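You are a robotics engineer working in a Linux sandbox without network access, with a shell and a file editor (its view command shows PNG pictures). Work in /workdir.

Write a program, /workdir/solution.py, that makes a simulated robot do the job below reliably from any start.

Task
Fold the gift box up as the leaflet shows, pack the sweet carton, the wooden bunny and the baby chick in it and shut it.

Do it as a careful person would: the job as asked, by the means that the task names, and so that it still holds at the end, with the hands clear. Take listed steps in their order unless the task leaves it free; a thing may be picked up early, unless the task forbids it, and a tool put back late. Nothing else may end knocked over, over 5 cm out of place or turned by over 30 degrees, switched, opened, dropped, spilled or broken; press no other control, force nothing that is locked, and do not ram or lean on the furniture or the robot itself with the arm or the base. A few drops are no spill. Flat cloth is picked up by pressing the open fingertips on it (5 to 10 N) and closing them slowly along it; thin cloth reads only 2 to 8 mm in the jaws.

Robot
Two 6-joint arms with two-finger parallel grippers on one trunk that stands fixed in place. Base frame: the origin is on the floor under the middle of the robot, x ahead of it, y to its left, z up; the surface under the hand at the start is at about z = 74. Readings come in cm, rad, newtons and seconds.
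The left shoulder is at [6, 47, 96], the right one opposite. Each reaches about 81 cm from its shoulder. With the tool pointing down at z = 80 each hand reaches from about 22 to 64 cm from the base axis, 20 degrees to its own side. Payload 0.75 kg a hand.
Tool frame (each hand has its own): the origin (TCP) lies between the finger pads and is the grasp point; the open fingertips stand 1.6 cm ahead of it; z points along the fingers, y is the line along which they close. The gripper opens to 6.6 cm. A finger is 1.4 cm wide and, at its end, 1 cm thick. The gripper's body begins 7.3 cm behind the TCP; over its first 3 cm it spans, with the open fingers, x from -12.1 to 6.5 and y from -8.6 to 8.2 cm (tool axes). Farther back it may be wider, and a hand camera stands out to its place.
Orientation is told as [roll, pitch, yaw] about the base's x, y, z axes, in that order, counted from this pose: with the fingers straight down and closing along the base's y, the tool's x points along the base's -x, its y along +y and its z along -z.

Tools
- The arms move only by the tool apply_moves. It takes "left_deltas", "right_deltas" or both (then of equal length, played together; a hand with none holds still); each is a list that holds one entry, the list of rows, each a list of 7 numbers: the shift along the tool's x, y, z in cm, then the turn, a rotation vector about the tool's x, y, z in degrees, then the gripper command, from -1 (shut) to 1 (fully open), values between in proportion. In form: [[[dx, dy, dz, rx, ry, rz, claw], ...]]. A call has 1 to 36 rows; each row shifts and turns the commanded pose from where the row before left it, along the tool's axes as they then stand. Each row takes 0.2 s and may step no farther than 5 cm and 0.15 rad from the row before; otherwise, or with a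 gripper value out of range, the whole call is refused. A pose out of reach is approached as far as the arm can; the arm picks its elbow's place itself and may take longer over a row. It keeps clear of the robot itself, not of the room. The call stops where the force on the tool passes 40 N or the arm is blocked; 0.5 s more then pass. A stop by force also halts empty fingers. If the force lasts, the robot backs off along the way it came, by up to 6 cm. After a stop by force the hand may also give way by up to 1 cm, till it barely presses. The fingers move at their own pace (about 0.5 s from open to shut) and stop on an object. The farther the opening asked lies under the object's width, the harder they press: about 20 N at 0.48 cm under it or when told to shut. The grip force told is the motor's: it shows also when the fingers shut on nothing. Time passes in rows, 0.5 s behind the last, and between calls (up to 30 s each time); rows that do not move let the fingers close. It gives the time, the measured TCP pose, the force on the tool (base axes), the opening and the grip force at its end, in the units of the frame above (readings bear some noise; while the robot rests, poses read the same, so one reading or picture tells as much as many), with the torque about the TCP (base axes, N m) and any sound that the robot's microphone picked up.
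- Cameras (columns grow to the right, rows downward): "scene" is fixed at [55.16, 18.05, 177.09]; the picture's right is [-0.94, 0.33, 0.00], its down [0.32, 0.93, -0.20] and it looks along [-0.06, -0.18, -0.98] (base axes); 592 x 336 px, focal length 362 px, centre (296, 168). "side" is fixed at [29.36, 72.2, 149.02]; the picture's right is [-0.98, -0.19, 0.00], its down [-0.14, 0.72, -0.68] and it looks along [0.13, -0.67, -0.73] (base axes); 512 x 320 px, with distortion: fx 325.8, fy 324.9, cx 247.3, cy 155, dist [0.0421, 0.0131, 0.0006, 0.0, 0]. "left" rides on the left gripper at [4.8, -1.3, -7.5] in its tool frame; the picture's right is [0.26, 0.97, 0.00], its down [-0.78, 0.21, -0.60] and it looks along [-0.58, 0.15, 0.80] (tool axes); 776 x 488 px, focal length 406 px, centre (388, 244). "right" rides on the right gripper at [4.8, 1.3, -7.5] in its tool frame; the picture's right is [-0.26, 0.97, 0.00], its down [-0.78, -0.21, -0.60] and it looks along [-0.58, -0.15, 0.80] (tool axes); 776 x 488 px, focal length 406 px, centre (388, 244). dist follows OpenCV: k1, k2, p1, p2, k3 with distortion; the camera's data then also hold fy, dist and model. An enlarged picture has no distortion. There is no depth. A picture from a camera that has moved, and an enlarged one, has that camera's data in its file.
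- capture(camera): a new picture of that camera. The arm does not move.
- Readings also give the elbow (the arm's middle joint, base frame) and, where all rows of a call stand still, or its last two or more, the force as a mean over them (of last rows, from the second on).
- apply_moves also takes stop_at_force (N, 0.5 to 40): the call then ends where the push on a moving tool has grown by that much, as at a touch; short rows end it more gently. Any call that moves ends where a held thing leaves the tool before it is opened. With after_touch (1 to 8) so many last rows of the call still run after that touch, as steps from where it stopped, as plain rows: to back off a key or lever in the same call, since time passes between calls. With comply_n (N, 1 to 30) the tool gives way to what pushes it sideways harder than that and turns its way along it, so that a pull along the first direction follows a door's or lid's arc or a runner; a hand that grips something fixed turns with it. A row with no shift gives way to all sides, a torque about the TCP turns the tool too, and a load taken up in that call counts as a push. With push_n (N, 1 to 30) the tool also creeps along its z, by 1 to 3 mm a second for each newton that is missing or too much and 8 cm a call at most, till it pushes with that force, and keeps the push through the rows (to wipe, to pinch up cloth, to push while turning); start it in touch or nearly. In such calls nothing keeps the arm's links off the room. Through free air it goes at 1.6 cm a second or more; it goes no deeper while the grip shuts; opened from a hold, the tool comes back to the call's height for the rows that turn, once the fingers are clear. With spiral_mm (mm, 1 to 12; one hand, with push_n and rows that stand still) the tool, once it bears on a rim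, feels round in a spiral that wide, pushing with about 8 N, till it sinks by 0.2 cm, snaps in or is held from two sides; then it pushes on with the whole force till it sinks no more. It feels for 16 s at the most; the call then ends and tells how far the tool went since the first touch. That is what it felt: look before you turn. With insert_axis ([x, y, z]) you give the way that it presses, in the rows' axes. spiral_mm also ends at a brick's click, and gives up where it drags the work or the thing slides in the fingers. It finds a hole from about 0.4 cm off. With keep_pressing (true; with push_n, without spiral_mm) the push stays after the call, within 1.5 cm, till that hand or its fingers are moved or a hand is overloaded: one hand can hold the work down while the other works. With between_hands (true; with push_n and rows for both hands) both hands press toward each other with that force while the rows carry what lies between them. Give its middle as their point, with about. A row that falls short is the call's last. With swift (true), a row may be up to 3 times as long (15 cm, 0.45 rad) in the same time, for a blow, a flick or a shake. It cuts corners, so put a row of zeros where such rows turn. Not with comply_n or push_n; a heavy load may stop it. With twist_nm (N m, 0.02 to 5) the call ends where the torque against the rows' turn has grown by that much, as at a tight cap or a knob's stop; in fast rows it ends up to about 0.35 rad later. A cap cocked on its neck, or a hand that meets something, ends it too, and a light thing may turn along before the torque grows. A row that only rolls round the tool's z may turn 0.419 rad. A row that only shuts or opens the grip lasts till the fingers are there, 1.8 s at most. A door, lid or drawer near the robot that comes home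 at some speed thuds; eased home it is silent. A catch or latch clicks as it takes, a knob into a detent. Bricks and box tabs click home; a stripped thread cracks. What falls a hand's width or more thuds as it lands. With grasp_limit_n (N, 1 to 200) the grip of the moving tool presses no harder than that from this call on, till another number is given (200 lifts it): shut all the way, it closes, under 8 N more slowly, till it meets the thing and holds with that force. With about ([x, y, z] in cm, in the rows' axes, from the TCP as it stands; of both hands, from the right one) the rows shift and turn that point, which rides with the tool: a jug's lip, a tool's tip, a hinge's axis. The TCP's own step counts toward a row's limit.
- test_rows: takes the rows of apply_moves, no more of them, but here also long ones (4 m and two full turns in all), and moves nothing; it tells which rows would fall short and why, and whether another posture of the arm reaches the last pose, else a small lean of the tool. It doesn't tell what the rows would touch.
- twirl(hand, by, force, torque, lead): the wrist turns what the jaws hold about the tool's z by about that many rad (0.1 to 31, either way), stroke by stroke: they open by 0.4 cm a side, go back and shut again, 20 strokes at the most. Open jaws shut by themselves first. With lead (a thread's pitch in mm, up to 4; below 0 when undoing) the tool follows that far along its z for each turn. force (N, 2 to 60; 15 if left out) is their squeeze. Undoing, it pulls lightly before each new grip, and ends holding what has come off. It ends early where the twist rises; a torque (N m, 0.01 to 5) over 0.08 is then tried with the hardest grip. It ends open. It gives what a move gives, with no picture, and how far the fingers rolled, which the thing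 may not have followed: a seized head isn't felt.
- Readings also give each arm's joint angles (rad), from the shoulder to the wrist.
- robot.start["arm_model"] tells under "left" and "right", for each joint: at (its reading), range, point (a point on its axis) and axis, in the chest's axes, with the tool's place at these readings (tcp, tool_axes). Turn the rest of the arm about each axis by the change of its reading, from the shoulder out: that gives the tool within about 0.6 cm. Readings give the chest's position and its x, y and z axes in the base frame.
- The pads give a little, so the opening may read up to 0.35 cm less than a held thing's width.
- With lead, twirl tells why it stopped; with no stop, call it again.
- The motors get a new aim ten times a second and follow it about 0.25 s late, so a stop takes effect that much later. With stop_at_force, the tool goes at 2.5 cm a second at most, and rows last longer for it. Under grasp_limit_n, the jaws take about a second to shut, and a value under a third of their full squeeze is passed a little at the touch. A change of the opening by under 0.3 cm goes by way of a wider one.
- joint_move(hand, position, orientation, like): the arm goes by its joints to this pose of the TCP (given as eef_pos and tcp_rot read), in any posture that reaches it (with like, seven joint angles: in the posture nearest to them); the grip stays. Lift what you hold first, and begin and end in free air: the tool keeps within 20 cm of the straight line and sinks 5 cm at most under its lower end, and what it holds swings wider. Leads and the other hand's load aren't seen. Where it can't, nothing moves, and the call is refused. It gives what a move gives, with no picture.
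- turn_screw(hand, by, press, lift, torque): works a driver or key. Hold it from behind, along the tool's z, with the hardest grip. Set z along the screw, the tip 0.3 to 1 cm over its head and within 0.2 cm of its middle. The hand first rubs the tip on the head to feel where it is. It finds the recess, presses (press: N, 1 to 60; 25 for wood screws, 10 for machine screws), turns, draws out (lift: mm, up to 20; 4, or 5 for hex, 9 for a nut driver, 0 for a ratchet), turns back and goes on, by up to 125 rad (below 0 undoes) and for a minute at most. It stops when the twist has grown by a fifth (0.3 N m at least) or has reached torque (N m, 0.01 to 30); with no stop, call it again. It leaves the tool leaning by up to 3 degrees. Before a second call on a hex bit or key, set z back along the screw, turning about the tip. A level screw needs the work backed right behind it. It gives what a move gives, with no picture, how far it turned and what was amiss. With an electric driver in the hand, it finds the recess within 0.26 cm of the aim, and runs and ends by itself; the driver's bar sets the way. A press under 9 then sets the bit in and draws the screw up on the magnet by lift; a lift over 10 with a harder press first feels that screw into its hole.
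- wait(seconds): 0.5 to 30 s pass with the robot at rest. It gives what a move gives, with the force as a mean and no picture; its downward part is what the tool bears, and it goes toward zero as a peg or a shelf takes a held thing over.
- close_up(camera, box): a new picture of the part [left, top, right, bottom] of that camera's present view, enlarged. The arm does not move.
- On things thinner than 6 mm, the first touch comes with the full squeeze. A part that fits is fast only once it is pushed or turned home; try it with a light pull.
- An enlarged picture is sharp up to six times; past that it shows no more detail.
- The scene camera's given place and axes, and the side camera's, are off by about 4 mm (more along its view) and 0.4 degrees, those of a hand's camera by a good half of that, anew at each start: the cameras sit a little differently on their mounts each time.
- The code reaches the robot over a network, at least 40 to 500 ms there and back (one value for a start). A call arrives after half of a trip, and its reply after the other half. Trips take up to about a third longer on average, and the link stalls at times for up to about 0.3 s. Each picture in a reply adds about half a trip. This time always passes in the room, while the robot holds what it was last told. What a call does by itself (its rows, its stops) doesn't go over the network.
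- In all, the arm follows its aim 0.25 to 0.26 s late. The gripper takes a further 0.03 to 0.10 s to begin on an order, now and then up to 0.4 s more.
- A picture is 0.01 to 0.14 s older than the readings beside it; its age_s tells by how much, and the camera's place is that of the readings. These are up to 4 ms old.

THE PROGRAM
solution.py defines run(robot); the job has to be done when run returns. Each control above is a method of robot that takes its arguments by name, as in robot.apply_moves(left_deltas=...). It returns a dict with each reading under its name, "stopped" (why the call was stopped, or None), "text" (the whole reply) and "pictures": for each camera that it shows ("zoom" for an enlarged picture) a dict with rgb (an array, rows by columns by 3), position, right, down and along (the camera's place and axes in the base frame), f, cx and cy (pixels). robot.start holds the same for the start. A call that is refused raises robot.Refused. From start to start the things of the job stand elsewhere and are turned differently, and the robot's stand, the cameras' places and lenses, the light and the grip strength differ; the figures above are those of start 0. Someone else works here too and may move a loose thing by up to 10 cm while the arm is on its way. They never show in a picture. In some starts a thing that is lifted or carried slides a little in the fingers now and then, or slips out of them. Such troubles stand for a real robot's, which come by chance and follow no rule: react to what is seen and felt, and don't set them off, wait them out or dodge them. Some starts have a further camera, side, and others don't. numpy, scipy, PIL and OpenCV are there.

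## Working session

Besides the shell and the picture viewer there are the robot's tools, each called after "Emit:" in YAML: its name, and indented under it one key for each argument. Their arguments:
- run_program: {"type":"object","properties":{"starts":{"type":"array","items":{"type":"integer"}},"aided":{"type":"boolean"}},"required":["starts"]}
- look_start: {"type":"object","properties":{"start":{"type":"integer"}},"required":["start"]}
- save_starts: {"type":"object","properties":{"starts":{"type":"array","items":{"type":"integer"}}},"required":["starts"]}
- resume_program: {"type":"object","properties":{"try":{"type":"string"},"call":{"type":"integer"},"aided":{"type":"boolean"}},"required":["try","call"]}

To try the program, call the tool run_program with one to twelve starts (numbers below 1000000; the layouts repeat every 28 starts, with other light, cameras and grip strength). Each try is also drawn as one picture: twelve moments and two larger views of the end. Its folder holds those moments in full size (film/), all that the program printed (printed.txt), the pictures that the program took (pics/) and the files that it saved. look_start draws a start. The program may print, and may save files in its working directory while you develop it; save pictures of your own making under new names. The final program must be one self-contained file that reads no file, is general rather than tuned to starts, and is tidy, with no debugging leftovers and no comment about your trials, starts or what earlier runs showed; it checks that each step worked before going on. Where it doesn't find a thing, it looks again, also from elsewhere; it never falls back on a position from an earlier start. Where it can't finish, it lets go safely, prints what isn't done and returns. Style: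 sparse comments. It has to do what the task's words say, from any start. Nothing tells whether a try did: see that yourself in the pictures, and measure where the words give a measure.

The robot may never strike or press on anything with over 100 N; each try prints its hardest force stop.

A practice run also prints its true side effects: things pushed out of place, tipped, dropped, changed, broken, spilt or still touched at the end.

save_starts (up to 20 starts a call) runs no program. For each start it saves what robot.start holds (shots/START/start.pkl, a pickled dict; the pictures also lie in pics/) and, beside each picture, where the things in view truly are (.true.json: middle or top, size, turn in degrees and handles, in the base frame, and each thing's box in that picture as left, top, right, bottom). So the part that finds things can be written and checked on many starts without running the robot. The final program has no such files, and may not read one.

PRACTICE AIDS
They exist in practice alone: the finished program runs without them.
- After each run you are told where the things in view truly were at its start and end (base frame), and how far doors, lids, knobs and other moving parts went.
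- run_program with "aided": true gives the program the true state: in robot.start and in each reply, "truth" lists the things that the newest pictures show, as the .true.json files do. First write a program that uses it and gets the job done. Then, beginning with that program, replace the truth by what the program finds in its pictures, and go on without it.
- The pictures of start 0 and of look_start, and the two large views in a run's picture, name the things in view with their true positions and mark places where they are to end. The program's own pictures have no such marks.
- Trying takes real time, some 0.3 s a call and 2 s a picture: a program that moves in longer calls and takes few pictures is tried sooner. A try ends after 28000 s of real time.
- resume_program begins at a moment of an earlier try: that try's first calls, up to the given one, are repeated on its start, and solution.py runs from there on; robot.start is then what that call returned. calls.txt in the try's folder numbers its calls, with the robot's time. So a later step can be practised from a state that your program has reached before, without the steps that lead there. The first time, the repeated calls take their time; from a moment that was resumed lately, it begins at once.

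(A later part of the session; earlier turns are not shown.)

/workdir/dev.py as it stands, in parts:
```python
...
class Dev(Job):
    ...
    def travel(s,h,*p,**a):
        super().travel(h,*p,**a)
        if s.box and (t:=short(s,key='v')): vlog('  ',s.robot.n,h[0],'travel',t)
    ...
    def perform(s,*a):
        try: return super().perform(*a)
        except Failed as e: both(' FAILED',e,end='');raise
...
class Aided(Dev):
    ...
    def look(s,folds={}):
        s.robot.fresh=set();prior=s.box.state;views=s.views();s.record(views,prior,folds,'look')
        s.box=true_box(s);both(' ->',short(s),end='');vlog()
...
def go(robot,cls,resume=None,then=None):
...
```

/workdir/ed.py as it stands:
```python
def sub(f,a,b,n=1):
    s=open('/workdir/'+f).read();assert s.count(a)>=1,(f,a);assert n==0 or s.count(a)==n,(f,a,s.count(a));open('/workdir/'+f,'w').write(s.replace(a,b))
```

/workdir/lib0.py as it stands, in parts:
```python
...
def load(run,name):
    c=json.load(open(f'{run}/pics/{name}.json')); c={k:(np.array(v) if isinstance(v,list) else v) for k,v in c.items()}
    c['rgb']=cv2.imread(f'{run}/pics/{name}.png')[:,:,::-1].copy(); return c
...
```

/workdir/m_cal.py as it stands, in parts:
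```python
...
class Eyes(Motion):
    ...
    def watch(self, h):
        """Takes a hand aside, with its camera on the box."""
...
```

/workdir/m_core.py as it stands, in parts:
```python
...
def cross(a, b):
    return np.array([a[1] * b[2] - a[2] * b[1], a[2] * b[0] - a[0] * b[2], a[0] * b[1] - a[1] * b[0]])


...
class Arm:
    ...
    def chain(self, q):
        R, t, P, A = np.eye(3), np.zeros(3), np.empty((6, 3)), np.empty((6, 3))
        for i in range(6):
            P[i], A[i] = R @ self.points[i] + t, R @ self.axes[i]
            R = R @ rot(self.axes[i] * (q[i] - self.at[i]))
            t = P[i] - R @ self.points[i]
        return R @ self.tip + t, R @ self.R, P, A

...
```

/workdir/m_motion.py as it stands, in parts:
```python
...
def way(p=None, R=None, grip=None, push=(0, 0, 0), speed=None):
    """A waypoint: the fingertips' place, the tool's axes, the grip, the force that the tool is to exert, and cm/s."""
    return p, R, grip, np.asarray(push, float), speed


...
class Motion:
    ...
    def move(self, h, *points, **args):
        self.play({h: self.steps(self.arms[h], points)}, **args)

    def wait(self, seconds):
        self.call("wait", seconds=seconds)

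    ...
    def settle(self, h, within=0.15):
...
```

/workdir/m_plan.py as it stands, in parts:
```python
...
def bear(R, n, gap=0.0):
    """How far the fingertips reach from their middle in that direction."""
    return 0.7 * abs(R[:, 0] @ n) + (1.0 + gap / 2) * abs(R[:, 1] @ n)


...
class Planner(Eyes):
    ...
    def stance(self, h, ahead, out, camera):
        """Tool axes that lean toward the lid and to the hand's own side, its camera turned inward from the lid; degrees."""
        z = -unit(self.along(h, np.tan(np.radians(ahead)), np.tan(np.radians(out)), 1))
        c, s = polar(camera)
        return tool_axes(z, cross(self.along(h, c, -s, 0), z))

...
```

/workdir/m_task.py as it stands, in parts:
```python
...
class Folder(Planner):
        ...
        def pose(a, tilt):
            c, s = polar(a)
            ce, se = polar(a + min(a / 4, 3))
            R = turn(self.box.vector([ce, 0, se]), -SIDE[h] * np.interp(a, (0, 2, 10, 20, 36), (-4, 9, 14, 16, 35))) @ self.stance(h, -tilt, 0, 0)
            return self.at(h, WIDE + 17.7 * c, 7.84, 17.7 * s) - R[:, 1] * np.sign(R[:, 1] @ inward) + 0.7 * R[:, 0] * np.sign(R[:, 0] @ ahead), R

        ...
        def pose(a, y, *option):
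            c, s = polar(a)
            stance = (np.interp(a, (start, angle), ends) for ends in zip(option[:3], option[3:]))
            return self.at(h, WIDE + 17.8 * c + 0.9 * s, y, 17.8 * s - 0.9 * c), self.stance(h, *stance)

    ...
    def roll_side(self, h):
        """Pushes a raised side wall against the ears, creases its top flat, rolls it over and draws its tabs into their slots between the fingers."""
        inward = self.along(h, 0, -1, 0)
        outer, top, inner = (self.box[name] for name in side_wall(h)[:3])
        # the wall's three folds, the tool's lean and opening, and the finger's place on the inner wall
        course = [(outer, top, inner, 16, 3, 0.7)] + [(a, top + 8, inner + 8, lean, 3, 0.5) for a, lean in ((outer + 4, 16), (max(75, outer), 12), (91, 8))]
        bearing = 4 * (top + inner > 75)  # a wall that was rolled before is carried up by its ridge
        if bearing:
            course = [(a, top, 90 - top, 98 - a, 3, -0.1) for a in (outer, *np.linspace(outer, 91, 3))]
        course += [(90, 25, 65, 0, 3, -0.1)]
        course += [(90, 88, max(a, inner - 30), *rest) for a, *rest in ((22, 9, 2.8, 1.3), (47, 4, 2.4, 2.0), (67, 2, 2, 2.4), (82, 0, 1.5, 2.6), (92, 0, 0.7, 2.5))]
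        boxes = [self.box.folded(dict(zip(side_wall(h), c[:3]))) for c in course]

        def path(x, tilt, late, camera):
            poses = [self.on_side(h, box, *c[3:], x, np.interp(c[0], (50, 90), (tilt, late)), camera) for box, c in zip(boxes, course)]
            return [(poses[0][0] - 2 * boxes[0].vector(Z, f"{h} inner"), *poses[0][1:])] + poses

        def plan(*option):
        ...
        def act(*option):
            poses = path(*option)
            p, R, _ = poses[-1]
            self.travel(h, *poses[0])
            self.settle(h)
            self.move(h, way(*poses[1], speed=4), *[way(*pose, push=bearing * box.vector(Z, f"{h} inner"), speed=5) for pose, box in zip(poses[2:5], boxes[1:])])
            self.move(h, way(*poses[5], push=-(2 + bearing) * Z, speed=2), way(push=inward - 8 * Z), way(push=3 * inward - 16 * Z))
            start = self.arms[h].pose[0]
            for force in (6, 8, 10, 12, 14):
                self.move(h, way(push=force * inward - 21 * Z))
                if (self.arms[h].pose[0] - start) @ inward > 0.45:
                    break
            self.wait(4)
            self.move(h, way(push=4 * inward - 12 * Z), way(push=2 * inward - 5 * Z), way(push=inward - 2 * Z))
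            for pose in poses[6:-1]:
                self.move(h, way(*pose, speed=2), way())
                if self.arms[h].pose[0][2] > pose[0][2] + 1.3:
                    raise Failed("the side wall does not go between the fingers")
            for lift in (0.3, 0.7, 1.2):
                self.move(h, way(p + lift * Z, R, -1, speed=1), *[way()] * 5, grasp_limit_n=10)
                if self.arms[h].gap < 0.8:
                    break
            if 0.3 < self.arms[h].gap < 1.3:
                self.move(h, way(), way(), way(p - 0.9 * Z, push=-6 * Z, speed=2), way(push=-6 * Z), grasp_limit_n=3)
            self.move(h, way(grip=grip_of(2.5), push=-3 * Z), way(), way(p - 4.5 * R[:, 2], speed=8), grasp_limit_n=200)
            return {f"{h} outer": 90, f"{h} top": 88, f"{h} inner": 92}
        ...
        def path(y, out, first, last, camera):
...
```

```bash
cd /workdir && cat runs/069*/verbose.txt | cut -c1-200; echo; grep -n "roll_side\|def iron\|def roll" -A45 old/m_task.py | sed -n 1,140p
```

```text
   chose right 0.5 [  0.   14.5  20.1 180. ] []
   316 r travel Fr90 Ba84 Li7 LFE88 LBE87 RFE87 RBE88 RO42 RT2 RI40 box(43.0 7.4 -5)
   319 r 0.2 -10.9 7.06 e 0.2 -0.2 0.0 f -2 -4 1 g3.0 RFE90 RBE90 RO90 
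   320 r 0.1 -11.0 6.69 e 0.1 -0.0 -0.2 f 2 -4 12 g3.0 RO84 RT16 RI80 
   321 r 0.1 -10.7 6.66 e 0.1 0.2 -0.2 f 6 -1 17 g3.0 RO87 RT18 
   322 r 0.1 -10.6 6.67 e 0.1 0.4 -0.2 f 7 -2 16 g3.0 RI78 
   323 r 0.1 -10.5 6.67 e 0.1 0.5 -0.2 f 7 -2 14 g3.0 RO89 
   325 r -0.0 -10.8 6.83 e -0.0 0.2 -0.1 f -1 -4 1 g3.0 RO87 RI68 
   326 r 0.2 -9.1 6.49 e 0.2 -0.0 0.6 f 2 2 -0 g3.0 RO90 RI72 
   327 r 0.2 -8.3 5.45 e 0.2 0.1 0.4 f -2 -2 2 g2.6 RO88 RT19 RI103 
   328 r 0.0 -8.2 4.59 e 0.0 0.2 0.4 f -3 -2 2 g2.2 RI121 
   329 r -0.0 -8.4 4.21 e -0.0 0.3 0.5 f -3 -3 2 g1.5 RO90 RI138 
   330 r -0.1 -8.7 4.20 e -0.1 0.1 0.3 f 4 7 -2 g0.8 RT40 RI132 
   331 r -0.3 -8.8 2.49 e -0.3 0.0 -0.2 f 1 3 5 g0.7 RT52 RI127 
   332 r -1.6 -8.9 7.92 e -0.1 -0.1 0.1 f 3 5 -2 g2.5 RFE88 RBE88 RO55 RT24 RI79 
   334 r travel RO51 RI76
 -> Fr90 Ba85 Li7 LFE88 LBE86 RFE87 RBE88 RO51 RT24 RI76 box(42.9 7.3 -6)

DONE
338 746s cpu4

247:    def rolled(self, h, outer, over):
248-        top = min(0.7 * over, 90)
249-        return self.box.folded({f"{h} outer": outer, f"{h} top": top, f"{h} inner": over - top})
250-
251-    def lift_side(self, h):
252-        """Bends a side flap's free end up by its edge."""
253-        inward, edge = self.along(h, 0, -1, 0), -self.box.vector(X)
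254-
255-        def pose(a, x, tilt):
256-            c, s = polar(a)
257-            return rim_stance(self.at(h, x, 15.4 + 5.98 * c, 5.98 * s), inward, edge, np.interp(a, (2, 20), (7, tilt)), np.interp(a, (0, 9, 33), (-1, 12, 25)), -1)
258-
259-        def plan(*option):
260-            return [(way(*pose(a, *option), -1), self.rolled(h, 0, a), (f"{h} inner",)) for a in (0, 20, 33, 62)]
261-        option = self.prepare(h, Options(plan, [(0, 0)], (0.4, 5)), self.on_front(OTHER[h], 91), 8)
262-        error = self.catch_edge(h, *pose(0, *option), inward)
263-        arc = [way(pose(a, *option)[0] + error, pose(a, *option)[1], push=-PRELOAD * self.along(h, 0, *polar(a)), speed=8) for a in (2, 5, 9, 19, 33, 48, 62)]
264-        self.move(h, *arc); self.picture('scene'); self.st('62', h)
265-        self.call("wait", seconds=4)
266-        self.move(h, way(*pose(45, *option), speed=8), way(pose(30, *option)[0] - 3 * inward)); self.st('off', h)
267-
268-    def on_side(self, h, box, lean, gap, reach, x, tilt):
269-        """The pose with the inner finger on the back of a side wall's free end, that far from its crease."""
270-        inward, inner = self.along(h, 0, -1, 0), f"{h} inner"
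271-        R = turn(cross(inward, Z), lean) @ self.stance(h, -tilt, 0, 0)
272-        n, out = -box.vector(Z, inner), -R[:, 1] * np.sign(R[:, 1] @ inward)
273-        under = (5.8 - reach) * np.tan(np.radians(np.clip(90 - lean - box[f"{h} outer"] - self.over(h, box), 0, 35)))
274-        p = box.point([x, SIDE[h] * (INNER_AT + reach), 0], inner) + n * (0.1 + under + bear(R, n, -1)) + (0.5 + gap / 2) * out
275-        return p, R, grip_of(gap)
276-
277-    def over(self, h, box=None):
278-        return sum((box or self.box)[f"{h} {part}"] for part in ("top", "inner"))
279-
280-    def raise_side(self, h):
281-        """Gets under a side wall's lifted end and pushes the wall up against the ears."""
282-        inward, over = self.along(h, 0, -1, 0), self.over(h)
283-        wall = tuple(f"{h} {part}" for part in ("outer", "top", "inner", "front ear", "back ear"))
284-        boxes = [self.rolled(h, *a) for a in ((10, over + 28), (24, max(over + 28, 54)), (44, 63), (66, 68), (89, 80), (62, 62), (40, 36))]
285-
286-        def entry(x, tilt, late):
287-            R = self.on_side(h, self.box, 28, 0, 0, x, tilt)[1]
288-            edges = [self.rolled(h, 0, over + a).point([x, SIDE[h] * 21.4, 0], f"{h} inner") for a in (0, 10, 22)]
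289-            under = R[:, 2] * min(edges[0][2] - TABLE - 0.65, 1.6) / -R[2, 2] - R[:, 1] * np.sign(R[:, 1] @ inward) + 0.3 * inward
290-            return [way(edges[0] + under - 1.8 * inward, R, -1)] + [way(edge + under, speed=4) for edge in edges]
291-
292-        def course(x, tilt, late):
--
303:    def roll_side(self, h):
304-        """Rolls a raised side wall over the ears and draws its tabs into their slots between the fingers."""
305-        arm, outer, over = self.arms[h], self.box[f"{h} outer"], self.over(h)
306-        wall = tuple(f"{h} {part}" for part in ("outer", "top", "inner", "front ear", "back ear"))
307-        # the outer wall's and the rolled-over part's angles, the tool's lean and opening, and the finger's place on the inner wall
308-        course = [(outer, over, 16, 3, 1.2), (outer + 4, over + 16, 16, 3, 1.2), (75, over + 18, 14, 3, 1.2), (91, over + 20, 12, 3, 1.3)]
309-        course += [c for c in [(90, 110, 8, 2.8, 1.6), (90, 135, 4, 2.4, 2.0), (90, 155, 2, 2, 2.4)] if c[1] > over + 25] + [(90, 170, 0, 1.5, 2.6), (90, 180, 0, 0.7, 2.5)]
310-        if over > 75:
311-            course[:4] = [(a, over + b, 20, 2.3, 1.8) for a, b in ((outer, 0), (outer + 4, 4), (80, 6), (91, 10))]
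312-        boxes = [self.box] + [self.rolled(h, *c[:2]).folded({"lid": -5}) for c in course[1:]]
313-
314-        def path(x, tilt, late):
315-            poses = [self.on_side(h, box, *c[2:], x, np.interp(c[0], (50, 90), (tilt, late))) for box, c in zip(boxes, course)]
316-            return [(poses[0][0] - 2 * self.box.vector(Z, f"{h} inner"), *poses[0][1:])] + poses
317-        work = Options(lambda *o: [(way(*pose), box, wall) for pose, box in zip(path(*o), [self.box] + boxes)], [(0.8, 20, 31)], (0.3, 6, 2))
318-        poses = path(*self.prepare(h, work, self.on_front(OTHER[h], 91), 8))
319-        def see(tag): self.st(tag, h); self.picture(h); self.st(''); log(' g', arm.gap, end='')
320-        self.travel(h, *poses[0])
321-        self.move(h, *[way(*pose, speed=5) for pose in poses[1:5]]); see('stop')
322-        for pose, c in zip(poses[5:-1], course[4:]):
323-            self.move(h, way(*pose, speed=2), way(), way()); see(str(c[1]))
324-        p, R, _ = poses[-1]
325-        self.call("wait", seconds=3)
326-        for lift in (0.3, 0.7, 1.2):
327-            self.move(h, way(p + lift * Z, R, -1, speed=1), *[way()] * 5, grasp_limit_n=10); see('pinch')
328-            if arm.gap < 0.8:
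329-                break
330-        self.move(h, way(), way(), way(p - 0.9 * Z, push=-6 * Z, speed=2), way(push=-6 * Z), grasp_limit_n=3); see('slide')
331-        self.move(h, way(grip=grip_of(2.5), push=-3 * Z), way(), way(p - 4.5 * R[:, 2], speed=8), grasp_limit_n=200); see('off')
332-
333-    def click_side(self, h):
334-        """Presses a rolled wall down till its tabs click."""
335-        def pose(x, *stance):
336-            R = self.stance(h, *stance)
337-            return self.at(h, x, 8.85, HIGH + 0.3) + Z * bear(R, Z), R
338-        option = self.prepare(h, Options(lambda *o: [(way(*pose(*o), -1), self.box, (f"{h} outer", f"{h} top", f"{h} inner"))], [(0, -14, 4, 180), (0, -33, 4, 0)], (0.3, 6, 2, 8)))
339-        p, R = pose(*option)
340-        self.travel(h, p + 1.5 * Z, R, -1)
341-        self.move(h, way(p, speed=3), way(push=-6 * Z), way(push=-14 * Z), *[way(push=-23 * Z)] * 3); self.st('press', h)
342-        self.move(h, way(), way(p + 3 * Z, speed=8)); self.st('off', h)
343-
344-    def pack(self, name):
345-        h, (foot, heading, beyond), (x, y, lean) = "right", self.items[name], PLACES[name]
346-        arm, width = self.arms[h], SIZES[name][1]
347-        wide, narrow = grip_of(width + 2), grip_of(width + 0.6)
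348-        shove = self.box.vector(-0.7 * Y) * (name == "bunny")
```

```bash
cd /workdir && cat ed.py && python - <<'E'
from ed import sub
sub('m_task.py','''            start = self.arms[h].pose[0]
            for force in (6, 8, 10, 12, 14):
                self.move(h, way(push=force * inward - 21 * Z))
                if (self.arms[h].pose[0] - start) @ inward > 0.45:
                    break
''','''            start = self.arms[h].pose[0]
            for force in range(6, 28, 3):
                self.move(h, way(push=force * inward - 19 * Z))
                moved = self.arms[h].pose[0] - start
                if moved[2] < -0.33 or moved @ inward > 1.7:
                    break
''')
sub('m_task.py','course += [(90, 25, 65, 0, 3, -0.1)]','course += [(90, 25, 65, 0, 3, 0.15)]')
E
cat solution.py
```

```text
def sub(f,a,b,n=1):
    s=open('/workdir/'+f).read();assert s.count(a)>=1,(f,a);assert n==0 or s.count(a)==n,(f,a,s.count(a));open('/workdir/'+f,'w').write(s.replace(a,b))
import sys;sys.path.insert(0,'/workdir')
from dev import *
def once(M):
    M.attempt=1
    f=M.perform(['right'],M.roll_side);M.watch('right');M.look(f)
def run(robot): go(robot,Aided,'068_start33/ck_313.pkl',once)
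```

Emit:
resume_program:
  try: "068_start33"
  call: 313
  aided: true

```text
start 33: the program ran to its end; ended at 728 s after 14 calls; force stops 0; side effects: gift box front is still touched; gift box right roll is still touched; gift box right inner is still touched; picture: runs/070_start33/film.png
truly, at the start (base frame, cm): gift box middle [34.9, 8.1, 74.1], turned -87.0 degrees; sweet carton middle [54.2, -16.2, 75.5], turned -12.0 degrees; gift box inside top [35.3, 8.1, 74.2], turned -87.0 degrees; wooden bunny middle [52.9, -24.3, 75.3], turned -102.0 degrees; baby chick middle [50.8, -32.0, 76.1], turned -12.0 degrees; gift tray middle [52.5, -24.0, 74.5], turned -12.0 degrees; gift box right inner wall middle [35.8, -10.4, 74.1], turned to 0.0 degrees (shut 90.0, open 0.0); gift box front wall middle [26.6, 7.7, 74.1], turned to 0.0 degrees (shut 90.0, open 0.0); gift box back wall middle [43.2, 8.5, 74.1], turned to -0.0 degrees (shut 90.0, open 0.0); gift box right outer wall middle [35.5, -4.0, 74.1], turned to -0.0 degrees (shut 90.0, open 0.0); gift box right wall top middle [35.6, -7.2, 74.1], turned to 0.0 degrees (shut 90.0, open 0.0); gift box right front ear middle [27.2, -3.5, 74.1], turned to -0.0 degrees (shut 90.0, open 0.0); gift box left outer wall middle [34.3, 20.2, 74.1], turned to -0.0 degrees (shut 90.0, open 0.0); gift box right back ear middle [43.6, -2.7, 74.1], turned to 0.0 degrees (shut 90.0, open 0.0); gift box left front ear middle [26.2, 18.9, 74.1], turned to -0.0 degrees (shut 90.0, open 0.0); gift box left back ear middle [42.5, 19.7, 74.1], turned to 0.0 degrees (shut 90.0, open 0.0)
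truly, at the end (base frame, cm): gift box middle [42.8, 7.6, 74.1], turned -96.0 degrees; sweet carton middle [54.2, -16.2, 75.5], turned -12.0 degrees; gift box inside top [43.2, 7.5, 74.2], turned -96.0 degrees; wooden bunny middle [52.9, -24.3, 75.3], turned -102.0 degrees; baby chick middle [50.8, -32.0, 76.1], turned -12.0 degrees; gift box right wall top middle [41.9, -1.6, 80.3], turned to 25.3 degrees (shut 90.0, open 0.0); gift box right inner wall middle [42.2, 1.4, 80.7], turned to 64.0 degrees (shut 90.0, open 0.0); gift box front wall middle [37.5, 8.1, 77.1], turned to 90.0 degrees (shut 90.0, open 0.0); gift box right outer wall middle [41.9, -1.6, 77.1], turned to 87.7 degrees (shut 90.0, open 0.0); gift box right back ear middle [45.3, -1.6, 77.2], turned to 89.1 degrees (shut 90.0, open 0.0); gift box right front ear middle [38.9, -0.9, 76.9], turned to 89.4 degrees (shut 90.0, open 0.0); gift box right lid wing middle [47.8, -3.4, 85.4], turned to 0.0 degrees (shut 90.0, open 0.0); gift box left front ear middle [40.7, 16.8, 76.9], turned to 87.7 degrees (shut 90.0, open 0.0); gift box lid middle [48.8, 7.0, 85.3], turned to 6.7 degrees (shut 90.0, open 0.0); gift box back wall middle [48.5, 7.0, 77.1], turned to 83.4 degrees (shut 90.0, open 0.0); gift box left back ear middle [47.0, 16.2, 77.2], turned to 86.5 degrees (shut 90.0, open 0.0)
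truly, parts that move: gift box right inner wall turns from 90 (shut) to 0 (open) degrees: 0 at the start, 0 to 91.6 on the way, 64 at the end; gift box front wall turns from 90 (shut) to 0 (open) degrees: 0 at the start, 0 to 91.8 on the way, 90 at the end; gift box back wall turns from 90 (shut) to 0 (open) degrees: -0 at the start, -0 to 84.4 on the way, 83.4 at the end; gift box right outer wall turns from 90 (shut) to 0 (open) degrees: -0 at the start, -0 to 90.5 on the way, 87.7 at the end; gift box right wall top turns from 90 (shut) to 0 (open) degrees: 0 at the start, 0 to 29.2 on the way, 25.3 at the end; gift box right front ear turns from 90 (shut) to 0 (open) degrees: -0 at the start, -0 to 90.2 on the way, 89.4 at the end; gift box left outer wall turns from 90 (shut) to 0 (open) degrees: -0 at the start, -0 to 0.1 on the way, 0.1 at the end; gift box right back ear turns from 90 (shut) to 0 (open) degrees: 0 at the start, 0 to 90.9 on the way, 89.1 at the end
```

```bash
cd /workdir && cat runs/070*/verbose.txt | cut -c1-200
```

```text
   chose right 0.5 [  0.   14.5  20.1 180. ] []
   316 r travel Fr90 Ba84 Li7 LFE88 LBE87 RFE87 RBE88 RO42 RT2 RI40 box(43.0 7.4 -5)
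   318 r 0.1 -10.8 7.13 e 0.1 -0.1 0.1 f -2 -5 1 g3.0 RFE90 RBE90 RO90 
   319 r 0.1 -10.7 6.72 e 0.1 -0.0 -0.2 f 4 -4 13 g3.0 RO86 RT16 RI79 
   320 r 0.1 -10.5 6.70 e 0.1 0.2 -0.2 f 4 -3 14 g3.0 RO88 
   321 r 0.0 -10.3 6.70 e 0.0 0.5 -0.2 f 6 -4 13 g3.0 RO90 RI77 
   322 r -0.1 -10.1 6.65 e -0.1 0.6 -0.2 f 6 -3 12 g3.0 RT24 RI69 
   323 r -3.2 -8.5 5.73 e -3.2 2.2 -1.2 f 3 1 5 g3.0 Ba83 RO82 RT29 RI88 
   325 r -1.8 -9.5 6.13 e -1.8 1.2 -0.8 f -1 2 1 g3.1 RBE88 RO78 RT27 
   326 r 0.3 -8.9 6.73 e 0.3 0.1 0.8 f 2 4 3 g3.0 RO76 RT25 RI72 
   327 r 0.7 -7.8 6.76 e 0.7 0.6 1.7 f -2 -5 11 g2.6 RBE89 RO88 RI64 
 FAILED the side wall does not go between the fingers
END the side wall does not go between the fingers
327 728s cpu4
```

```bash
cd /workdir && cat > solution.py <<'E'
import sys;sys.path.insert(0,'/workdir')
from dev import *
def once(M):
    h='right';arm=M.arms[h];D=[]
    def rec(tag,push):
        qc=arm.ik(*arm.sent,arm.q)[0]
        D.append(dict(tag=tag,push=push,q=arm.q.copy(),qc=qc,F=arm.force.copy(),Mo=np.array(M.reply[h+'_moment']),raw=arm.raw,qr=np.array(M.reply[h+'_joint angles'])))
    for k,(p,R) in enumerate([(np.array([37,-17,TABLE]),M.stance(h,-20,0,180)),(np.array([30,-28,TABLE]),M.stance(h,0,20,0))]):
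        M.travel(h,p+2*Z,R,-1);M.settle(h);rec(k,(0,0,0))
        M.move(h,way(p+Z*bear(R,Z),speed=3));rec(k,(0,0,0))
        for f in [(0,0,-6),(0,0,-12),(0,0,-20),(5,0,-20),(9,0,-20),(0,0,-20),(-5,0,-20),(-9,0,-20),(0,0,-20),(0,5,-20),(0,9,-20),(0,0,-20),(0,-5,-20),(0,-9,-20),(0,0,-20),(0,0,-10),(0,0,0)]:
            M.move(h,way(push=f));rec(k,f)
        M.move(h,way(p+4*Z,speed=5))
    pickle.dump((D,arm),open('stiff.pkl','wb'))
def run(robot): go(robot,Aided,'068_start33/ck_313.pkl',once)
E
```

```text
(no output)
```

Emit:
resume_program:
  try: "068_start33"
  call: 313
  aided: true

```text
start 33: the program ran to its end; ended at 749 s after 42 calls; force stops 0; side effects: gift box front is still touched; picture: runs/071_start33/film.png
truly, at the start (base frame, cm): gift box middle [34.9, 8.1, 74.1], turned -87.0 degrees; sweet carton middle [54.2, -16.2, 75.5], turned -12.0 degrees; gift box inside top [35.3, 8.1, 74.2], turned -87.0 degrees; wooden bunny middle [52.9, -24.3, 75.3], turned -102.0 degrees; baby chick middle [50.8, -32.0, 76.1], turned -12.0 degrees; gift tray middle [52.5, -24.0, 74.5], turned -12.0 degrees; gift box right inner wall middle [35.8, -10.4, 74.1], turned to 0.0 degrees (shut 90.0, open 0.0); gift box front wall middle [26.6, 7.7, 74.1], turned to 0.0 degrees (shut 90.0, open 0.0); gift box back wall middle [43.2, 8.5, 74.1], turned to -0.0 degrees (shut 90.0, open 0.0); gift box right outer wall middle [35.5, -4.0, 74.1], turned to -0.0 degrees (shut 90.0, open 0.0); gift box right wall top middle [35.6, -7.2, 74.1], turned to 0.0 degrees (shut 90.0, open 0.0); gift box right front ear middle [27.2, -3.5, 74.1], turned to -0.0 degrees (shut 90.0, open 0.0); gift box left outer wall middle [34.3, 20.2, 74.1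], turned to -0.0 degrees (shut 90.0, open 0.0); gift box right back ear middle [43.6, -2.7, 74.1], turned to 0.0 degrees (shut 90.0, open 0.0); gift box left front ear middle [26.2, 18.9, 74.1], turned to -0.0 degrees (shut 90.0, open 0.0); gift box left back ear middle [42.5, 19.7, 74.1], turned to 0.0 degrees (shut 90.0, open 0.0)
truly, at the end (base frame, cm): gift box middle [42.8, 7.6, 74.1], turned -95.0 degrees; sweet carton middle [54.2, -16.2, 75.5], turned -12.0 degrees; gift box inside top [43.2, 7.6, 74.2], turned -95.0 degrees; wooden bunny middle [52.9, -24.3, 75.3], turned -102.0 degrees; baby chick middle [50.8, -32.0, 76.1], turned -12.0 degrees; gift box front wall middle [37.5, 8.1, 77.1], turned to 90.2 degrees (shut 90.0, open 0.0); gift box left front ear middle [40.7, 16.8, 76.9], turned to 87.7 degrees (shut 90.0, open 0.0); gift box left back ear middle [47.0, 16.3, 77.2], turned to 86.5 degrees (shut 90.0, open 0.0); gift box back wall middle [48.5, 7.1, 77.1], turned to 84.3 degrees (shut 90.0, open 0.0); gift box right front ear middle [39.0, -1.0, 76.9], turned to 86.8 degrees (shut 90.0, open 0.0); gift box left outer wall middle [44.0, 19.7, 74.1], turned to 0.0 degrees (shut 90.0, open 0.0); gift box lid middle [48.6, 7.1, 85.3], turned to 7.0 degrees (shut 90.0, open 0.0); gift box right back ear middle [45.3, -1.6, 77.2], turned to 87.5 degrees (shut 90.0, open 0.0); gift box right outer wall middle [41.8, -3.6, 76.1], turned to 41.9 degrees (shut 90.0, open 0.0); gift box left wall top middle [44.3, 22.9, 74.1], turned to 0.0 degrees (shut 90.0, open 0.0); gift box left lid wing middle [49.6, 17.5, 85.4], turned to 0.6 degrees (shut 90.0, open 0.0)
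truly, parts that move: gift box right inner wall turns from 90 (shut) to 0 (open) degrees: 0 at the start, 0 to 40.3 on the way, 40.2 at the end; gift box front wall turns from 90 (shut) to 0 (open) degrees: 0 at the start, 0 to 90.4 on the way, 90.2 at the end; gift box back wall turns from 90 (shut) to 0 (open) degrees: -0 at the start, -0 to 84.4 on the way, 84.3 at the end; gift box right outer wall turns from 90 (shut) to 0 (open) degrees: -0 at the start, -0 to 42.2 on the way, 41.9 at the end; gift box right wall top turns from 90 (shut) to 0 (open) degrees: 0 at the start, 0 to 2.5 on the way, 2.4 at the end; gift box right front ear turns from 90 (shut) to 0 (open) degrees: -0 at the start, -0 to 87 on the way, 86.8 at the end; gift box left outer wall turns from 90 (shut) to 0 (open) degrees: -0 at the start, -0 to -0 on the way, 0 at the end; gift box right back ear turns from 90 (shut) to 0 (open) degrees: 0 at the start, 0 to 87.6 on the way, 87.5 at the end
```

```bash
cd /workdir && cat > st.py <<'E'
from dev import *
import glob
D,arm=pickle.load(open(sorted(glob.glob('runs/*/stiff.pkl'))[-1],'rb'))
np.set_printoptions(precision=2)
for k in (0,1):
    E=[d for d in D if d['tag']==k];T=[];Q=[]
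    for d in E:
        p,R,P,A=arm.chain(d['q']);tcp=p-TIP*R[:,2]
        tau=np.cross(A,tcp-P)@d['F']/100+A@d['Mo']
        T.append(-tau);Q.append((d['qc']-d['q'])*1000)
        print(k,d['push'],'F',-d['F'],'dp',p-arm.fk(E[1]['q'])[0],'tau',-tau,'dq',Q[-1].round(0))
    T,Q=np.array(T),np.array(Q)
    for j in range(6):
        a,b=np.polyfit(Q[:,j],T[:,j],1);print(j,'give %.1f'%(1/a),'tau0 %.2f'%b,'rms %.3f'%np.std(T[:,j]-a*Q[:,j]-b),'range %.2f'%np.ptp(T[:,j]))
E
python st.py
```

```text
0 (0, 0, 0) F [-0.6 -0.3 -1.6] dp [0.11 0.2  1.81] tau [0.1  0.72 0.56 0.09 0.05 0.  ] dq [  7.  -5.   6. -10.  -4.  19.]
0 (0, 0, 0) F [ 0.6  1.2 -1.9] dp [0. 0. 0.] tau [ 0.19  0.47 -0.22  0.01 -0.29  0.01] dq [  5.  -5.  -3. -10. -10.  15.]
0 (0, 0, -6) F [-0.9  0.2 -4. ] dp [-0.01  0.09 -0.16] tau [ 0.32  1.81  1.08  0.23  0.06 -0.  ] dq [4. 0. 1. 8. 0. 1.]
0 (0, 0, -12) F [-1.5 -0.5 -9.6] dp [-0.04  0.07 -0.16] tau [0.3  4.26 2.58 0.46 0.15 0.01] dq [ 4.  8. 11.  7. -5.  6.]
0 (0, 0, -20) F [ -1.3   0.7 -20. ] dp [-0.03  0.08 -0.17] tau [ 0.58  8.34  4.29  0.86 -0.1   0.06] dq [ 5. 20. 20. 17. -3.  5.]
0 (5, 0, -20) F [  3.4  -0.4 -18.5] dp [-0.02  0.08 -0.18] tau [-1.08  7.36  3.15  0.2   0.01 -0.04] dq [-12.  18.  13.  -6.  -4.  16.]
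0 (9, 0, -20) F [  9.4   1.1 -19.2] dp [-0.01  0.09 -0.19] tau [-2.48  6.68  1.21 -0.34 -0.41  0.  ] dq [-28.  15.   7. -14.  -5.  15.]
0 (0, 0, -20) F [ -1.8  -0.2 -20.2] dp [-0.03  0.08 -0.17] tau [0.41 8.69 4.82 0.91 0.16 0.08] dq [ 4. 21. 18. 24. -1.  1.]
0 (-5, 0, -20) F [ -6.6   1.4 -22.2] dp [-0.04  0.07 -0.16] tau [ 2.26 10.01  6.12  1.58  0.14  0.12] dq [23. 24. 24. 41.  2. -4.]
0 (-9, 0, -20) F [-12.1   0.1 -20.9] dp [-0.05  0.06 -0.15] tau [ 3.54 10.37  7.77  2.05  0.58  0.09] dq [39. 26. 30. 46.  4. -5.]
0 (0, 0, -20) F [  0.8   1.1 -20.5] dp [-0.03  0.07 -0.17] tau [ 0.12  8.23  3.71  0.57 -0.2   0.01] dq [ 8. 22. 18.  9.  2.  5.]
0 (0, 5, -20) F [ -1.3   5.7 -20.5] dp [-0.04  0.08 -0.17] tau [ 2.18  7.76  2.72  0.91 -1.09 -0.01] dq [ 25.  18.  11.  13. -11.   7.]
0 (0, 9, -20) F [  1.   10.6 -20.7] dp [-0.05  0.08 -0.16] tau [ 2.83  6.81  0.53  0.93 -2.07  0.13] dq [ 40.  16.   4.  16. -19.   6.]
0 (0, 0, -20) F [ -1.   -0.9 -21.1] dp [-0.04  0.08 -0.17] tau [ 0.07  9.1   5.06  0.73  0.29 -0.04] dq [ 6. 20. 20. 13. -3.  2.]
0 (0, -5, -20) F [ -3.   -7.3 -19.4] dp [-0.02  0.06 -0.18] tau [-1.26  9.68  7.41  0.71  1.64 -0.07] dq [-14.  24.  24.  21.  13.  -7.]
0 (0, -9, -20) F [ -4.  -10.1 -18.5] dp [-0.02  0.05 -0.18] tau [-1.89  9.9   8.46  0.84  2.24  0.02] dq [-27.  27.  30.  14.  22.  -1.]
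0 (0, 0, -20) F [ -0.9  -0.3 -20.2] dp [-0.03  0.07 -0.17] tau [0.12 8.66 4.7  0.8  0.24 0.06] dq [ 7. 23. 14. 19.  6.  2.]
0 (0, 0, -10) F [  1.1   0.1 -11.5] dp [-0.03  0.07 -0.17] tau [-0.26  4.65  2.11  0.23 -0.02 -0.03] dq [6. 7. 5. 4. 2. 4.]
0 (0, 0, 0) F [ 0.7  1.1 -1.8] dp [ 0.01  0.15 -0.15] tau [ 0.13  0.47 -0.2   0.01 -0.25  0.01] dq [ 3. -8. -6.  1.  4.  4.]
0 give 12.2 tau0 -0.12 rms 0.312 range 6.02
1 give 3.4 tau0 2.29 rms 0.400 range 9.90
2 give 4.0 tau0 0.23 rms 0.677 range 8.68
3 give 29.1 tau0 0.24 rms 0.163 range 2.40
4 give 11.0 tau0 0.10 rms 0.348 range 4.31
5 give -599.7 tau0 0.03 rms 0.052 range 0.20
1 (0, 0, 0) F [-0.8  0.2 -0.9] dp [ 0.02 -0.    1.64] tau [ 0.17  0.3   0.35 -0.    0.09  0.  ] dq [ -4.  -2.   4.  15.  -2. -15.]
1 (0, 0, 0) F [ 1.  -0.4 -1.4] dp [0. 0. 0.] tau [-0.31  0.2  -0.21  0.01 -0.3   0.  ] dq [-2. -2. -4. 13. -6. -7.]
1 (0, 0, -6) F [-0.2  0.2 -1.9] dp [ 0.05 -0.13 -0.16] tau [ 0.05  0.55  0.29 -0.01 -0.06  0.02] dq [-1. -0.  1.  7. -2. -6.]
1 (0, 0, -12) F [-1.4 -3.5 -4.6] dp [-0.03 -0.2  -0.23] tau [-0.55  2.03  2.08 -0.4  -0.18 -0.01] dq [ -2.   4.   8.  24.  -6. -25.]
1 (0, 0, -20) F [ -1.5  -2.4 -11.9] dp [-0.01 -0.2  -0.24] tau [-0.23  3.99  2.83 -0.52 -0.35 -0.08] dq [-2. 13. 11. -0. -4. -7.]
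1 (5, 0, -20) F [  5.3   2.7 -15.5] dp [-0.01 -0.2  -0.24] tau [-0.5   3.18 -0.74  0.15 -1.33  0.09] dq [-12.  10.  -2. -11. -11.  14.]
1 (9, 0, -20) F [ 10.2  -0.9 -13.7] dp [ 0.02 -0.2  -0.24] tau [-2.15  2.23 -2.18  0.07 -2.33  0.03] dq [-22.   7. -10.   1. -16.  -3.]
1 (0, 0, -20) F [  0.8   0.1 -17.6] dp [ 0.01 -0.21 -0.24] tau [-0.02  5.    2.14 -0.45 -0.69 -0.11] dq [  1.  13.  10. -16.  -5.   4.]
1 (-5, 0, -20) F [ -6.4   0.1 -17.6] dp [-0.02 -0.21 -0.23] tau [ 1.3   6.33  5.21 -0.67  0.65 -0.08] dq [ 11.  17.  19. -24.   6.  14.]
1 (-9, 0, -20) F [-10.8  -3.3 -14.2] dp [-0.03 -0.22 -0.24] tau [ 1.15  6.64  7.48 -0.84  1.19  0.09] dq [ 18.  21.  28. -20.  14.   3.]
1 (0, 0, -20) F [ -1.8  -2.3 -11.2] dp [-0.02 -0.2  -0.24] tau [-0.3   3.87  2.87 -0.38 -0.29  0.07] dq [-2. 14. 10. -3. -2. -2.]
1 (0, 5, -20) F [ -0.    5.1 -16.5] dp [-0.02 -0.2  -0.24] tau [ 1.1   4.35  1.28  0.08 -0.02  0.11] dq [12. 12.  5.  8.  3. -3.]
1 (0, 9, -20) F [ -0.    7.4 -13.3] dp [-0.02 -0.19 -0.22] tau [1.8  3.28 0.43 0.19 0.5  0.03] dq [25. 11.  1. 16.  4. -2.]
1 (0, 0, -20) F [ -1.   -2.7 -11.2] dp [-0.01 -0.21 -0.23] tau [-0.38  3.88  2.73 -0.51 -0.32 -0.04] dq [ 0. 13. 12.  1. -7. -8.]
1 (0, -5, -20) F [ -1.5  -8.9 -11.9] dp [-0.01 -0.21 -0.25] tau [-1.8   4.67  4.26 -0.94 -1.03 -0.06] dq [-16.  14.  18.  -6. -10. -11.]
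1 (0, -9, -20) F [ -1.3 -12.3 -12.7] dp [-0.02 -0.22 -0.26] tau [-2.61  5.17  4.97 -1.15 -1.33 -0.09] dq [-27.  15.  22. -17. -15.   8.]
1 (0, 0, -20) F [ -0.1  -1.2 -16.1] dp [-0.02 -0.22 -0.25] tau [-0.37  4.84  2.57 -0.34 -0.66  0.08] dq [-1. 13. 12.  4. -6.  2.]
1 (0, 0, -10) F [  1.1   0.8 -10.4] dp [-0.02 -0.21 -0.23] tau [-0.08  2.74  0.81 -0.04 -0.4   0.06] dq [ 0.  2.  5. 13. -5.  0.]
1 (0, 0, 0) F [-0.7  0.4  0.4] dp [ 0.05 -0.16 -0.22] tau [ 0.23 -0.09  0.1  -0.    0.13 -0.02] dq [ 1. -9. -3.  6. -1. -4.]
0 give 11.6 tau0 -0.09 rms 0.302 range 4.41
1 give 4.0 tau0 1.16 rms 0.593 range 6.73
2 give 4.2 tau0 0.09 rms 0.398 range 9.66
3 give 53.5 tau0 -0.32 rms 0.302 range 1.35
4 give 9.9 tau0 0.02 rms 0.271 range 3.51
5 give 3316.3 tau0 0.01 rms 0.066 range 0.22
```

```bash
cd /workdir && python - <<'E'
from ed import sub
sub('m_task.py','''            for force in range(6, 28, 3):
                self.move(h, way(push=force * inward - 19 * Z))
''','''            for force in (5, 7, 9, 11, 13, 15):
                self.press(h, force * inward - 22 * Z)
''')
sub('m_motion.py','''    def wait(self, seconds):''','''    def press(self, h, force):
        """Corrects the push of a hand that is in touch by what it reads."""
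        arm = self.arms[h]
        self.move(h, way(push=arm.push + force + arm.force))

    def wait(self, seconds):''')
E
cat > solution.py <<'E'
import sys;sys.path.insert(0,'/workdir')
from dev import *
def once(M):
    M.attempt=1
    f=M.perform(['right'],M.roll_side);M.watch('right');M.look(f)
def run(robot): go(robot,Aided,'068_start33/ck_313.pkl',once)
E
```

```text
(no output)
```

Emit:
resume_program:
  try: "068_start33"
  call: 313
  aided: true

```text
start 33: the program ran to its end; ended at 728 s after 13 calls; force stops 0; side effects: gift box front is still touched; gift box right side is still touched; gift box right roll is still touched; gift box right inner is still touched; picture: runs/072_start33/film.png
truly, at the start (base frame, cm): gift box middle [34.9, 8.1, 74.1], turned -87.0 degrees; sweet carton middle [54.2, -16.2, 75.5], turned -12.0 degrees; gift box inside top [35.3, 8.1, 74.2], turned -87.0 degrees; wooden bunny middle [52.9, -24.3, 75.3], turned -102.0 degrees; baby chick middle [50.8, -32.0, 76.1], turned -12.0 degrees; gift tray middle [52.5, -24.0, 74.5], turned -12.0 degrees; gift box right inner wall middle [35.8, -10.4, 74.1], turned to 0.0 degrees (shut 90.0, open 0.0); gift box front wall middle [26.6, 7.7, 74.1], turned to 0.0 degrees (shut 90.0, open 0.0); gift box back wall middle [43.2, 8.5, 74.1], turned to -0.0 degrees (shut 90.0, open 0.0); gift box right outer wall middle [35.5, -4.0, 74.1], turned to -0.0 degrees (shut 90.0, open 0.0); gift box right wall top middle [35.6, -7.2, 74.1], turned to 0.0 degrees (shut 90.0, open 0.0); gift box right front ear middle [27.2, -3.5, 74.1], turned to -0.0 degrees (shut 90.0, open 0.0); gift box left outer wall middle [34.3, 20.2, 74.1], turned to -0.0 degrees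 (shut 90.0, open 0.0); gift box right back ear middle [43.6, -2.7, 74.1], turned to 0.0 degrees (shut 90.0, open 0.0); gift box left front ear middle [26.2, 18.9, 74.1], turned to -0.0 degrees (shut 90.0, open 0.0); gift box left back ear middle [42.5, 19.7, 74.1], turned to 0.0 degrees (shut 90.0, open 0.0)
truly, at the end (base frame, cm): gift box middle [42.8, 7.6, 74.1], turned -95.0 degrees; sweet carton middle [54.2, -16.2, 75.5], turned -12.0 degrees; gift box inside top [43.2, 7.6, 74.2], turned -95.0 degrees; wooden bunny middle [52.9, -24.3, 75.3], turned -102.0 degrees; baby chick middle [50.8, -32.0, 76.1], turned -12.0 degrees; gift box right wall top middle [42.0, -1.1, 80.2], turned to 61.1 degrees (shut 90.0, open 0.0); gift box front wall middle [37.5, 8.2, 77.1], turned to 90.2 degrees (shut 90.0, open 0.0); gift box right inner wall middle [42.3, 2.0, 79.9], turned to 36.3 degrees (shut 90.0, open 0.0); gift box right outer wall middle [42.0, -1.4, 77.1], turned to 90.4 degrees (shut 90.0, open 0.0); gift box right back ear middle [45.2, -1.5, 77.1], turned to 90.0 degrees (shut 90.0, open 0.0); gift box right front ear middle [39.0, -0.9, 76.9], turned to 90.0 degrees (shut 90.0, open 0.0); gift box right lid wing middle [47.5, -3.3, 85.4], turned to 0.0 degrees (shut 90.0, open 0.0); gift box left front ear middle [40.7, 16.8, 76.9], turned to 87.7 degrees (shut 90.0, open 0.0); gift box lid middle [48.5, 7.1, 85.3], turned to 7.0 degrees (shut 90.0, open 0.0); gift box back wall middle [48.4, 7.1, 77.1], turned to 85.1 degrees (shut 90.0, open 0.0); gift box left back ear middle [46.9, 16.3, 77.1], turned to 86.5 degrees (shut 90.0, open 0.0)
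truly, parts that move: gift box right inner wall turns from 90 (shut) to 0 (open) degrees: 0 at the start, 0 to 80.6 on the way, 36.3 at the end; gift box front wall turns from 90 (shut) to 0 (open) degrees: 0 at the start, 0 to 90.4 on the way, 90.2 at the end; gift box back wall turns from 90 (shut) to 0 (open) degrees: -0 at the start, -0 to 85.3 on the way, 85.1 at the end; gift box right outer wall turns from 90 (shut) to 0 (open) degrees: -0 at the start, -0 to 90.4 on the way, 90.4 at the end; gift box right wall top turns from 90 (shut) to 0 (open) degrees: 0 at the start, 0 to 92 on the way, 61.1 at the end; gift box right front ear turns from 90 (shut) to 0 (open) degrees: -0 at the start, -0 to 90 on the way, 90 at the end; gift box left outer wall turns from 90 (shut) to 0 (open) degrees: -0 at the start, -0 to -0 on the way, 0 at the end; gift box right back ear turns from 90 (shut) to 0 (open) degrees: 0 at the start, 0 to 95.9 on the way, 90 at the end
```

```bash
cd /workdir && cat runs/072*/verbose.txt | cut -c1-200
```

```text
   chose right 0.5 [  0.   14.5  20.1 180. ] []
   316 r travel Fr90 Ba84 Li7 LFE88 LBE87 RFE87 RBE88 RO42 RT2 RI40 box(43.0 7.4 -5)
   318 r 0.2 -10.8 7.14 e 0.2 -0.1 0.1 f -2 -5 1 g3.0 RFE90 RBE90 RO90 
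   319 r 0.1 -10.8 6.71 e 0.1 -0.1 -0.2 f 4 -4 13 g3.0 RO84 RT16 RI81 
   320 r 0.2 -10.6 6.66 e 0.2 0.1 -0.2 f 1 -1 18 g3.0 RT23 RI76 
   321 r 0.1 -10.6 6.28 e 0.1 0.1 -0.6 f 2 -4 17 g3.0 RBE93 RT86 RI17 
   323 r 0.1 -10.7 6.34 e 0.1 -0.0 -0.6 f 1 1 1 g3.0 RBE88 RO82 RT82 RI26 
   324 r -0.0 -9.0 6.23 e -0.0 -0.0 0.3 f 2 5 0 g3.0 RO75 RT64 RI40 
   325 r 0.5 -8.0 6.30 e 0.5 0.4 1.3 f -2 -5 8 g2.6 RO87 RT60 RI37 
   326 r 0.7 -7.8 6.23 e 0.7 0.7 2.1 f -3 -5 14 g2.2 RBE90 RO90 
 FAILED the side wall does not go between the fingers
END the side wall does not go between the fingers
326 728s cpu3
```

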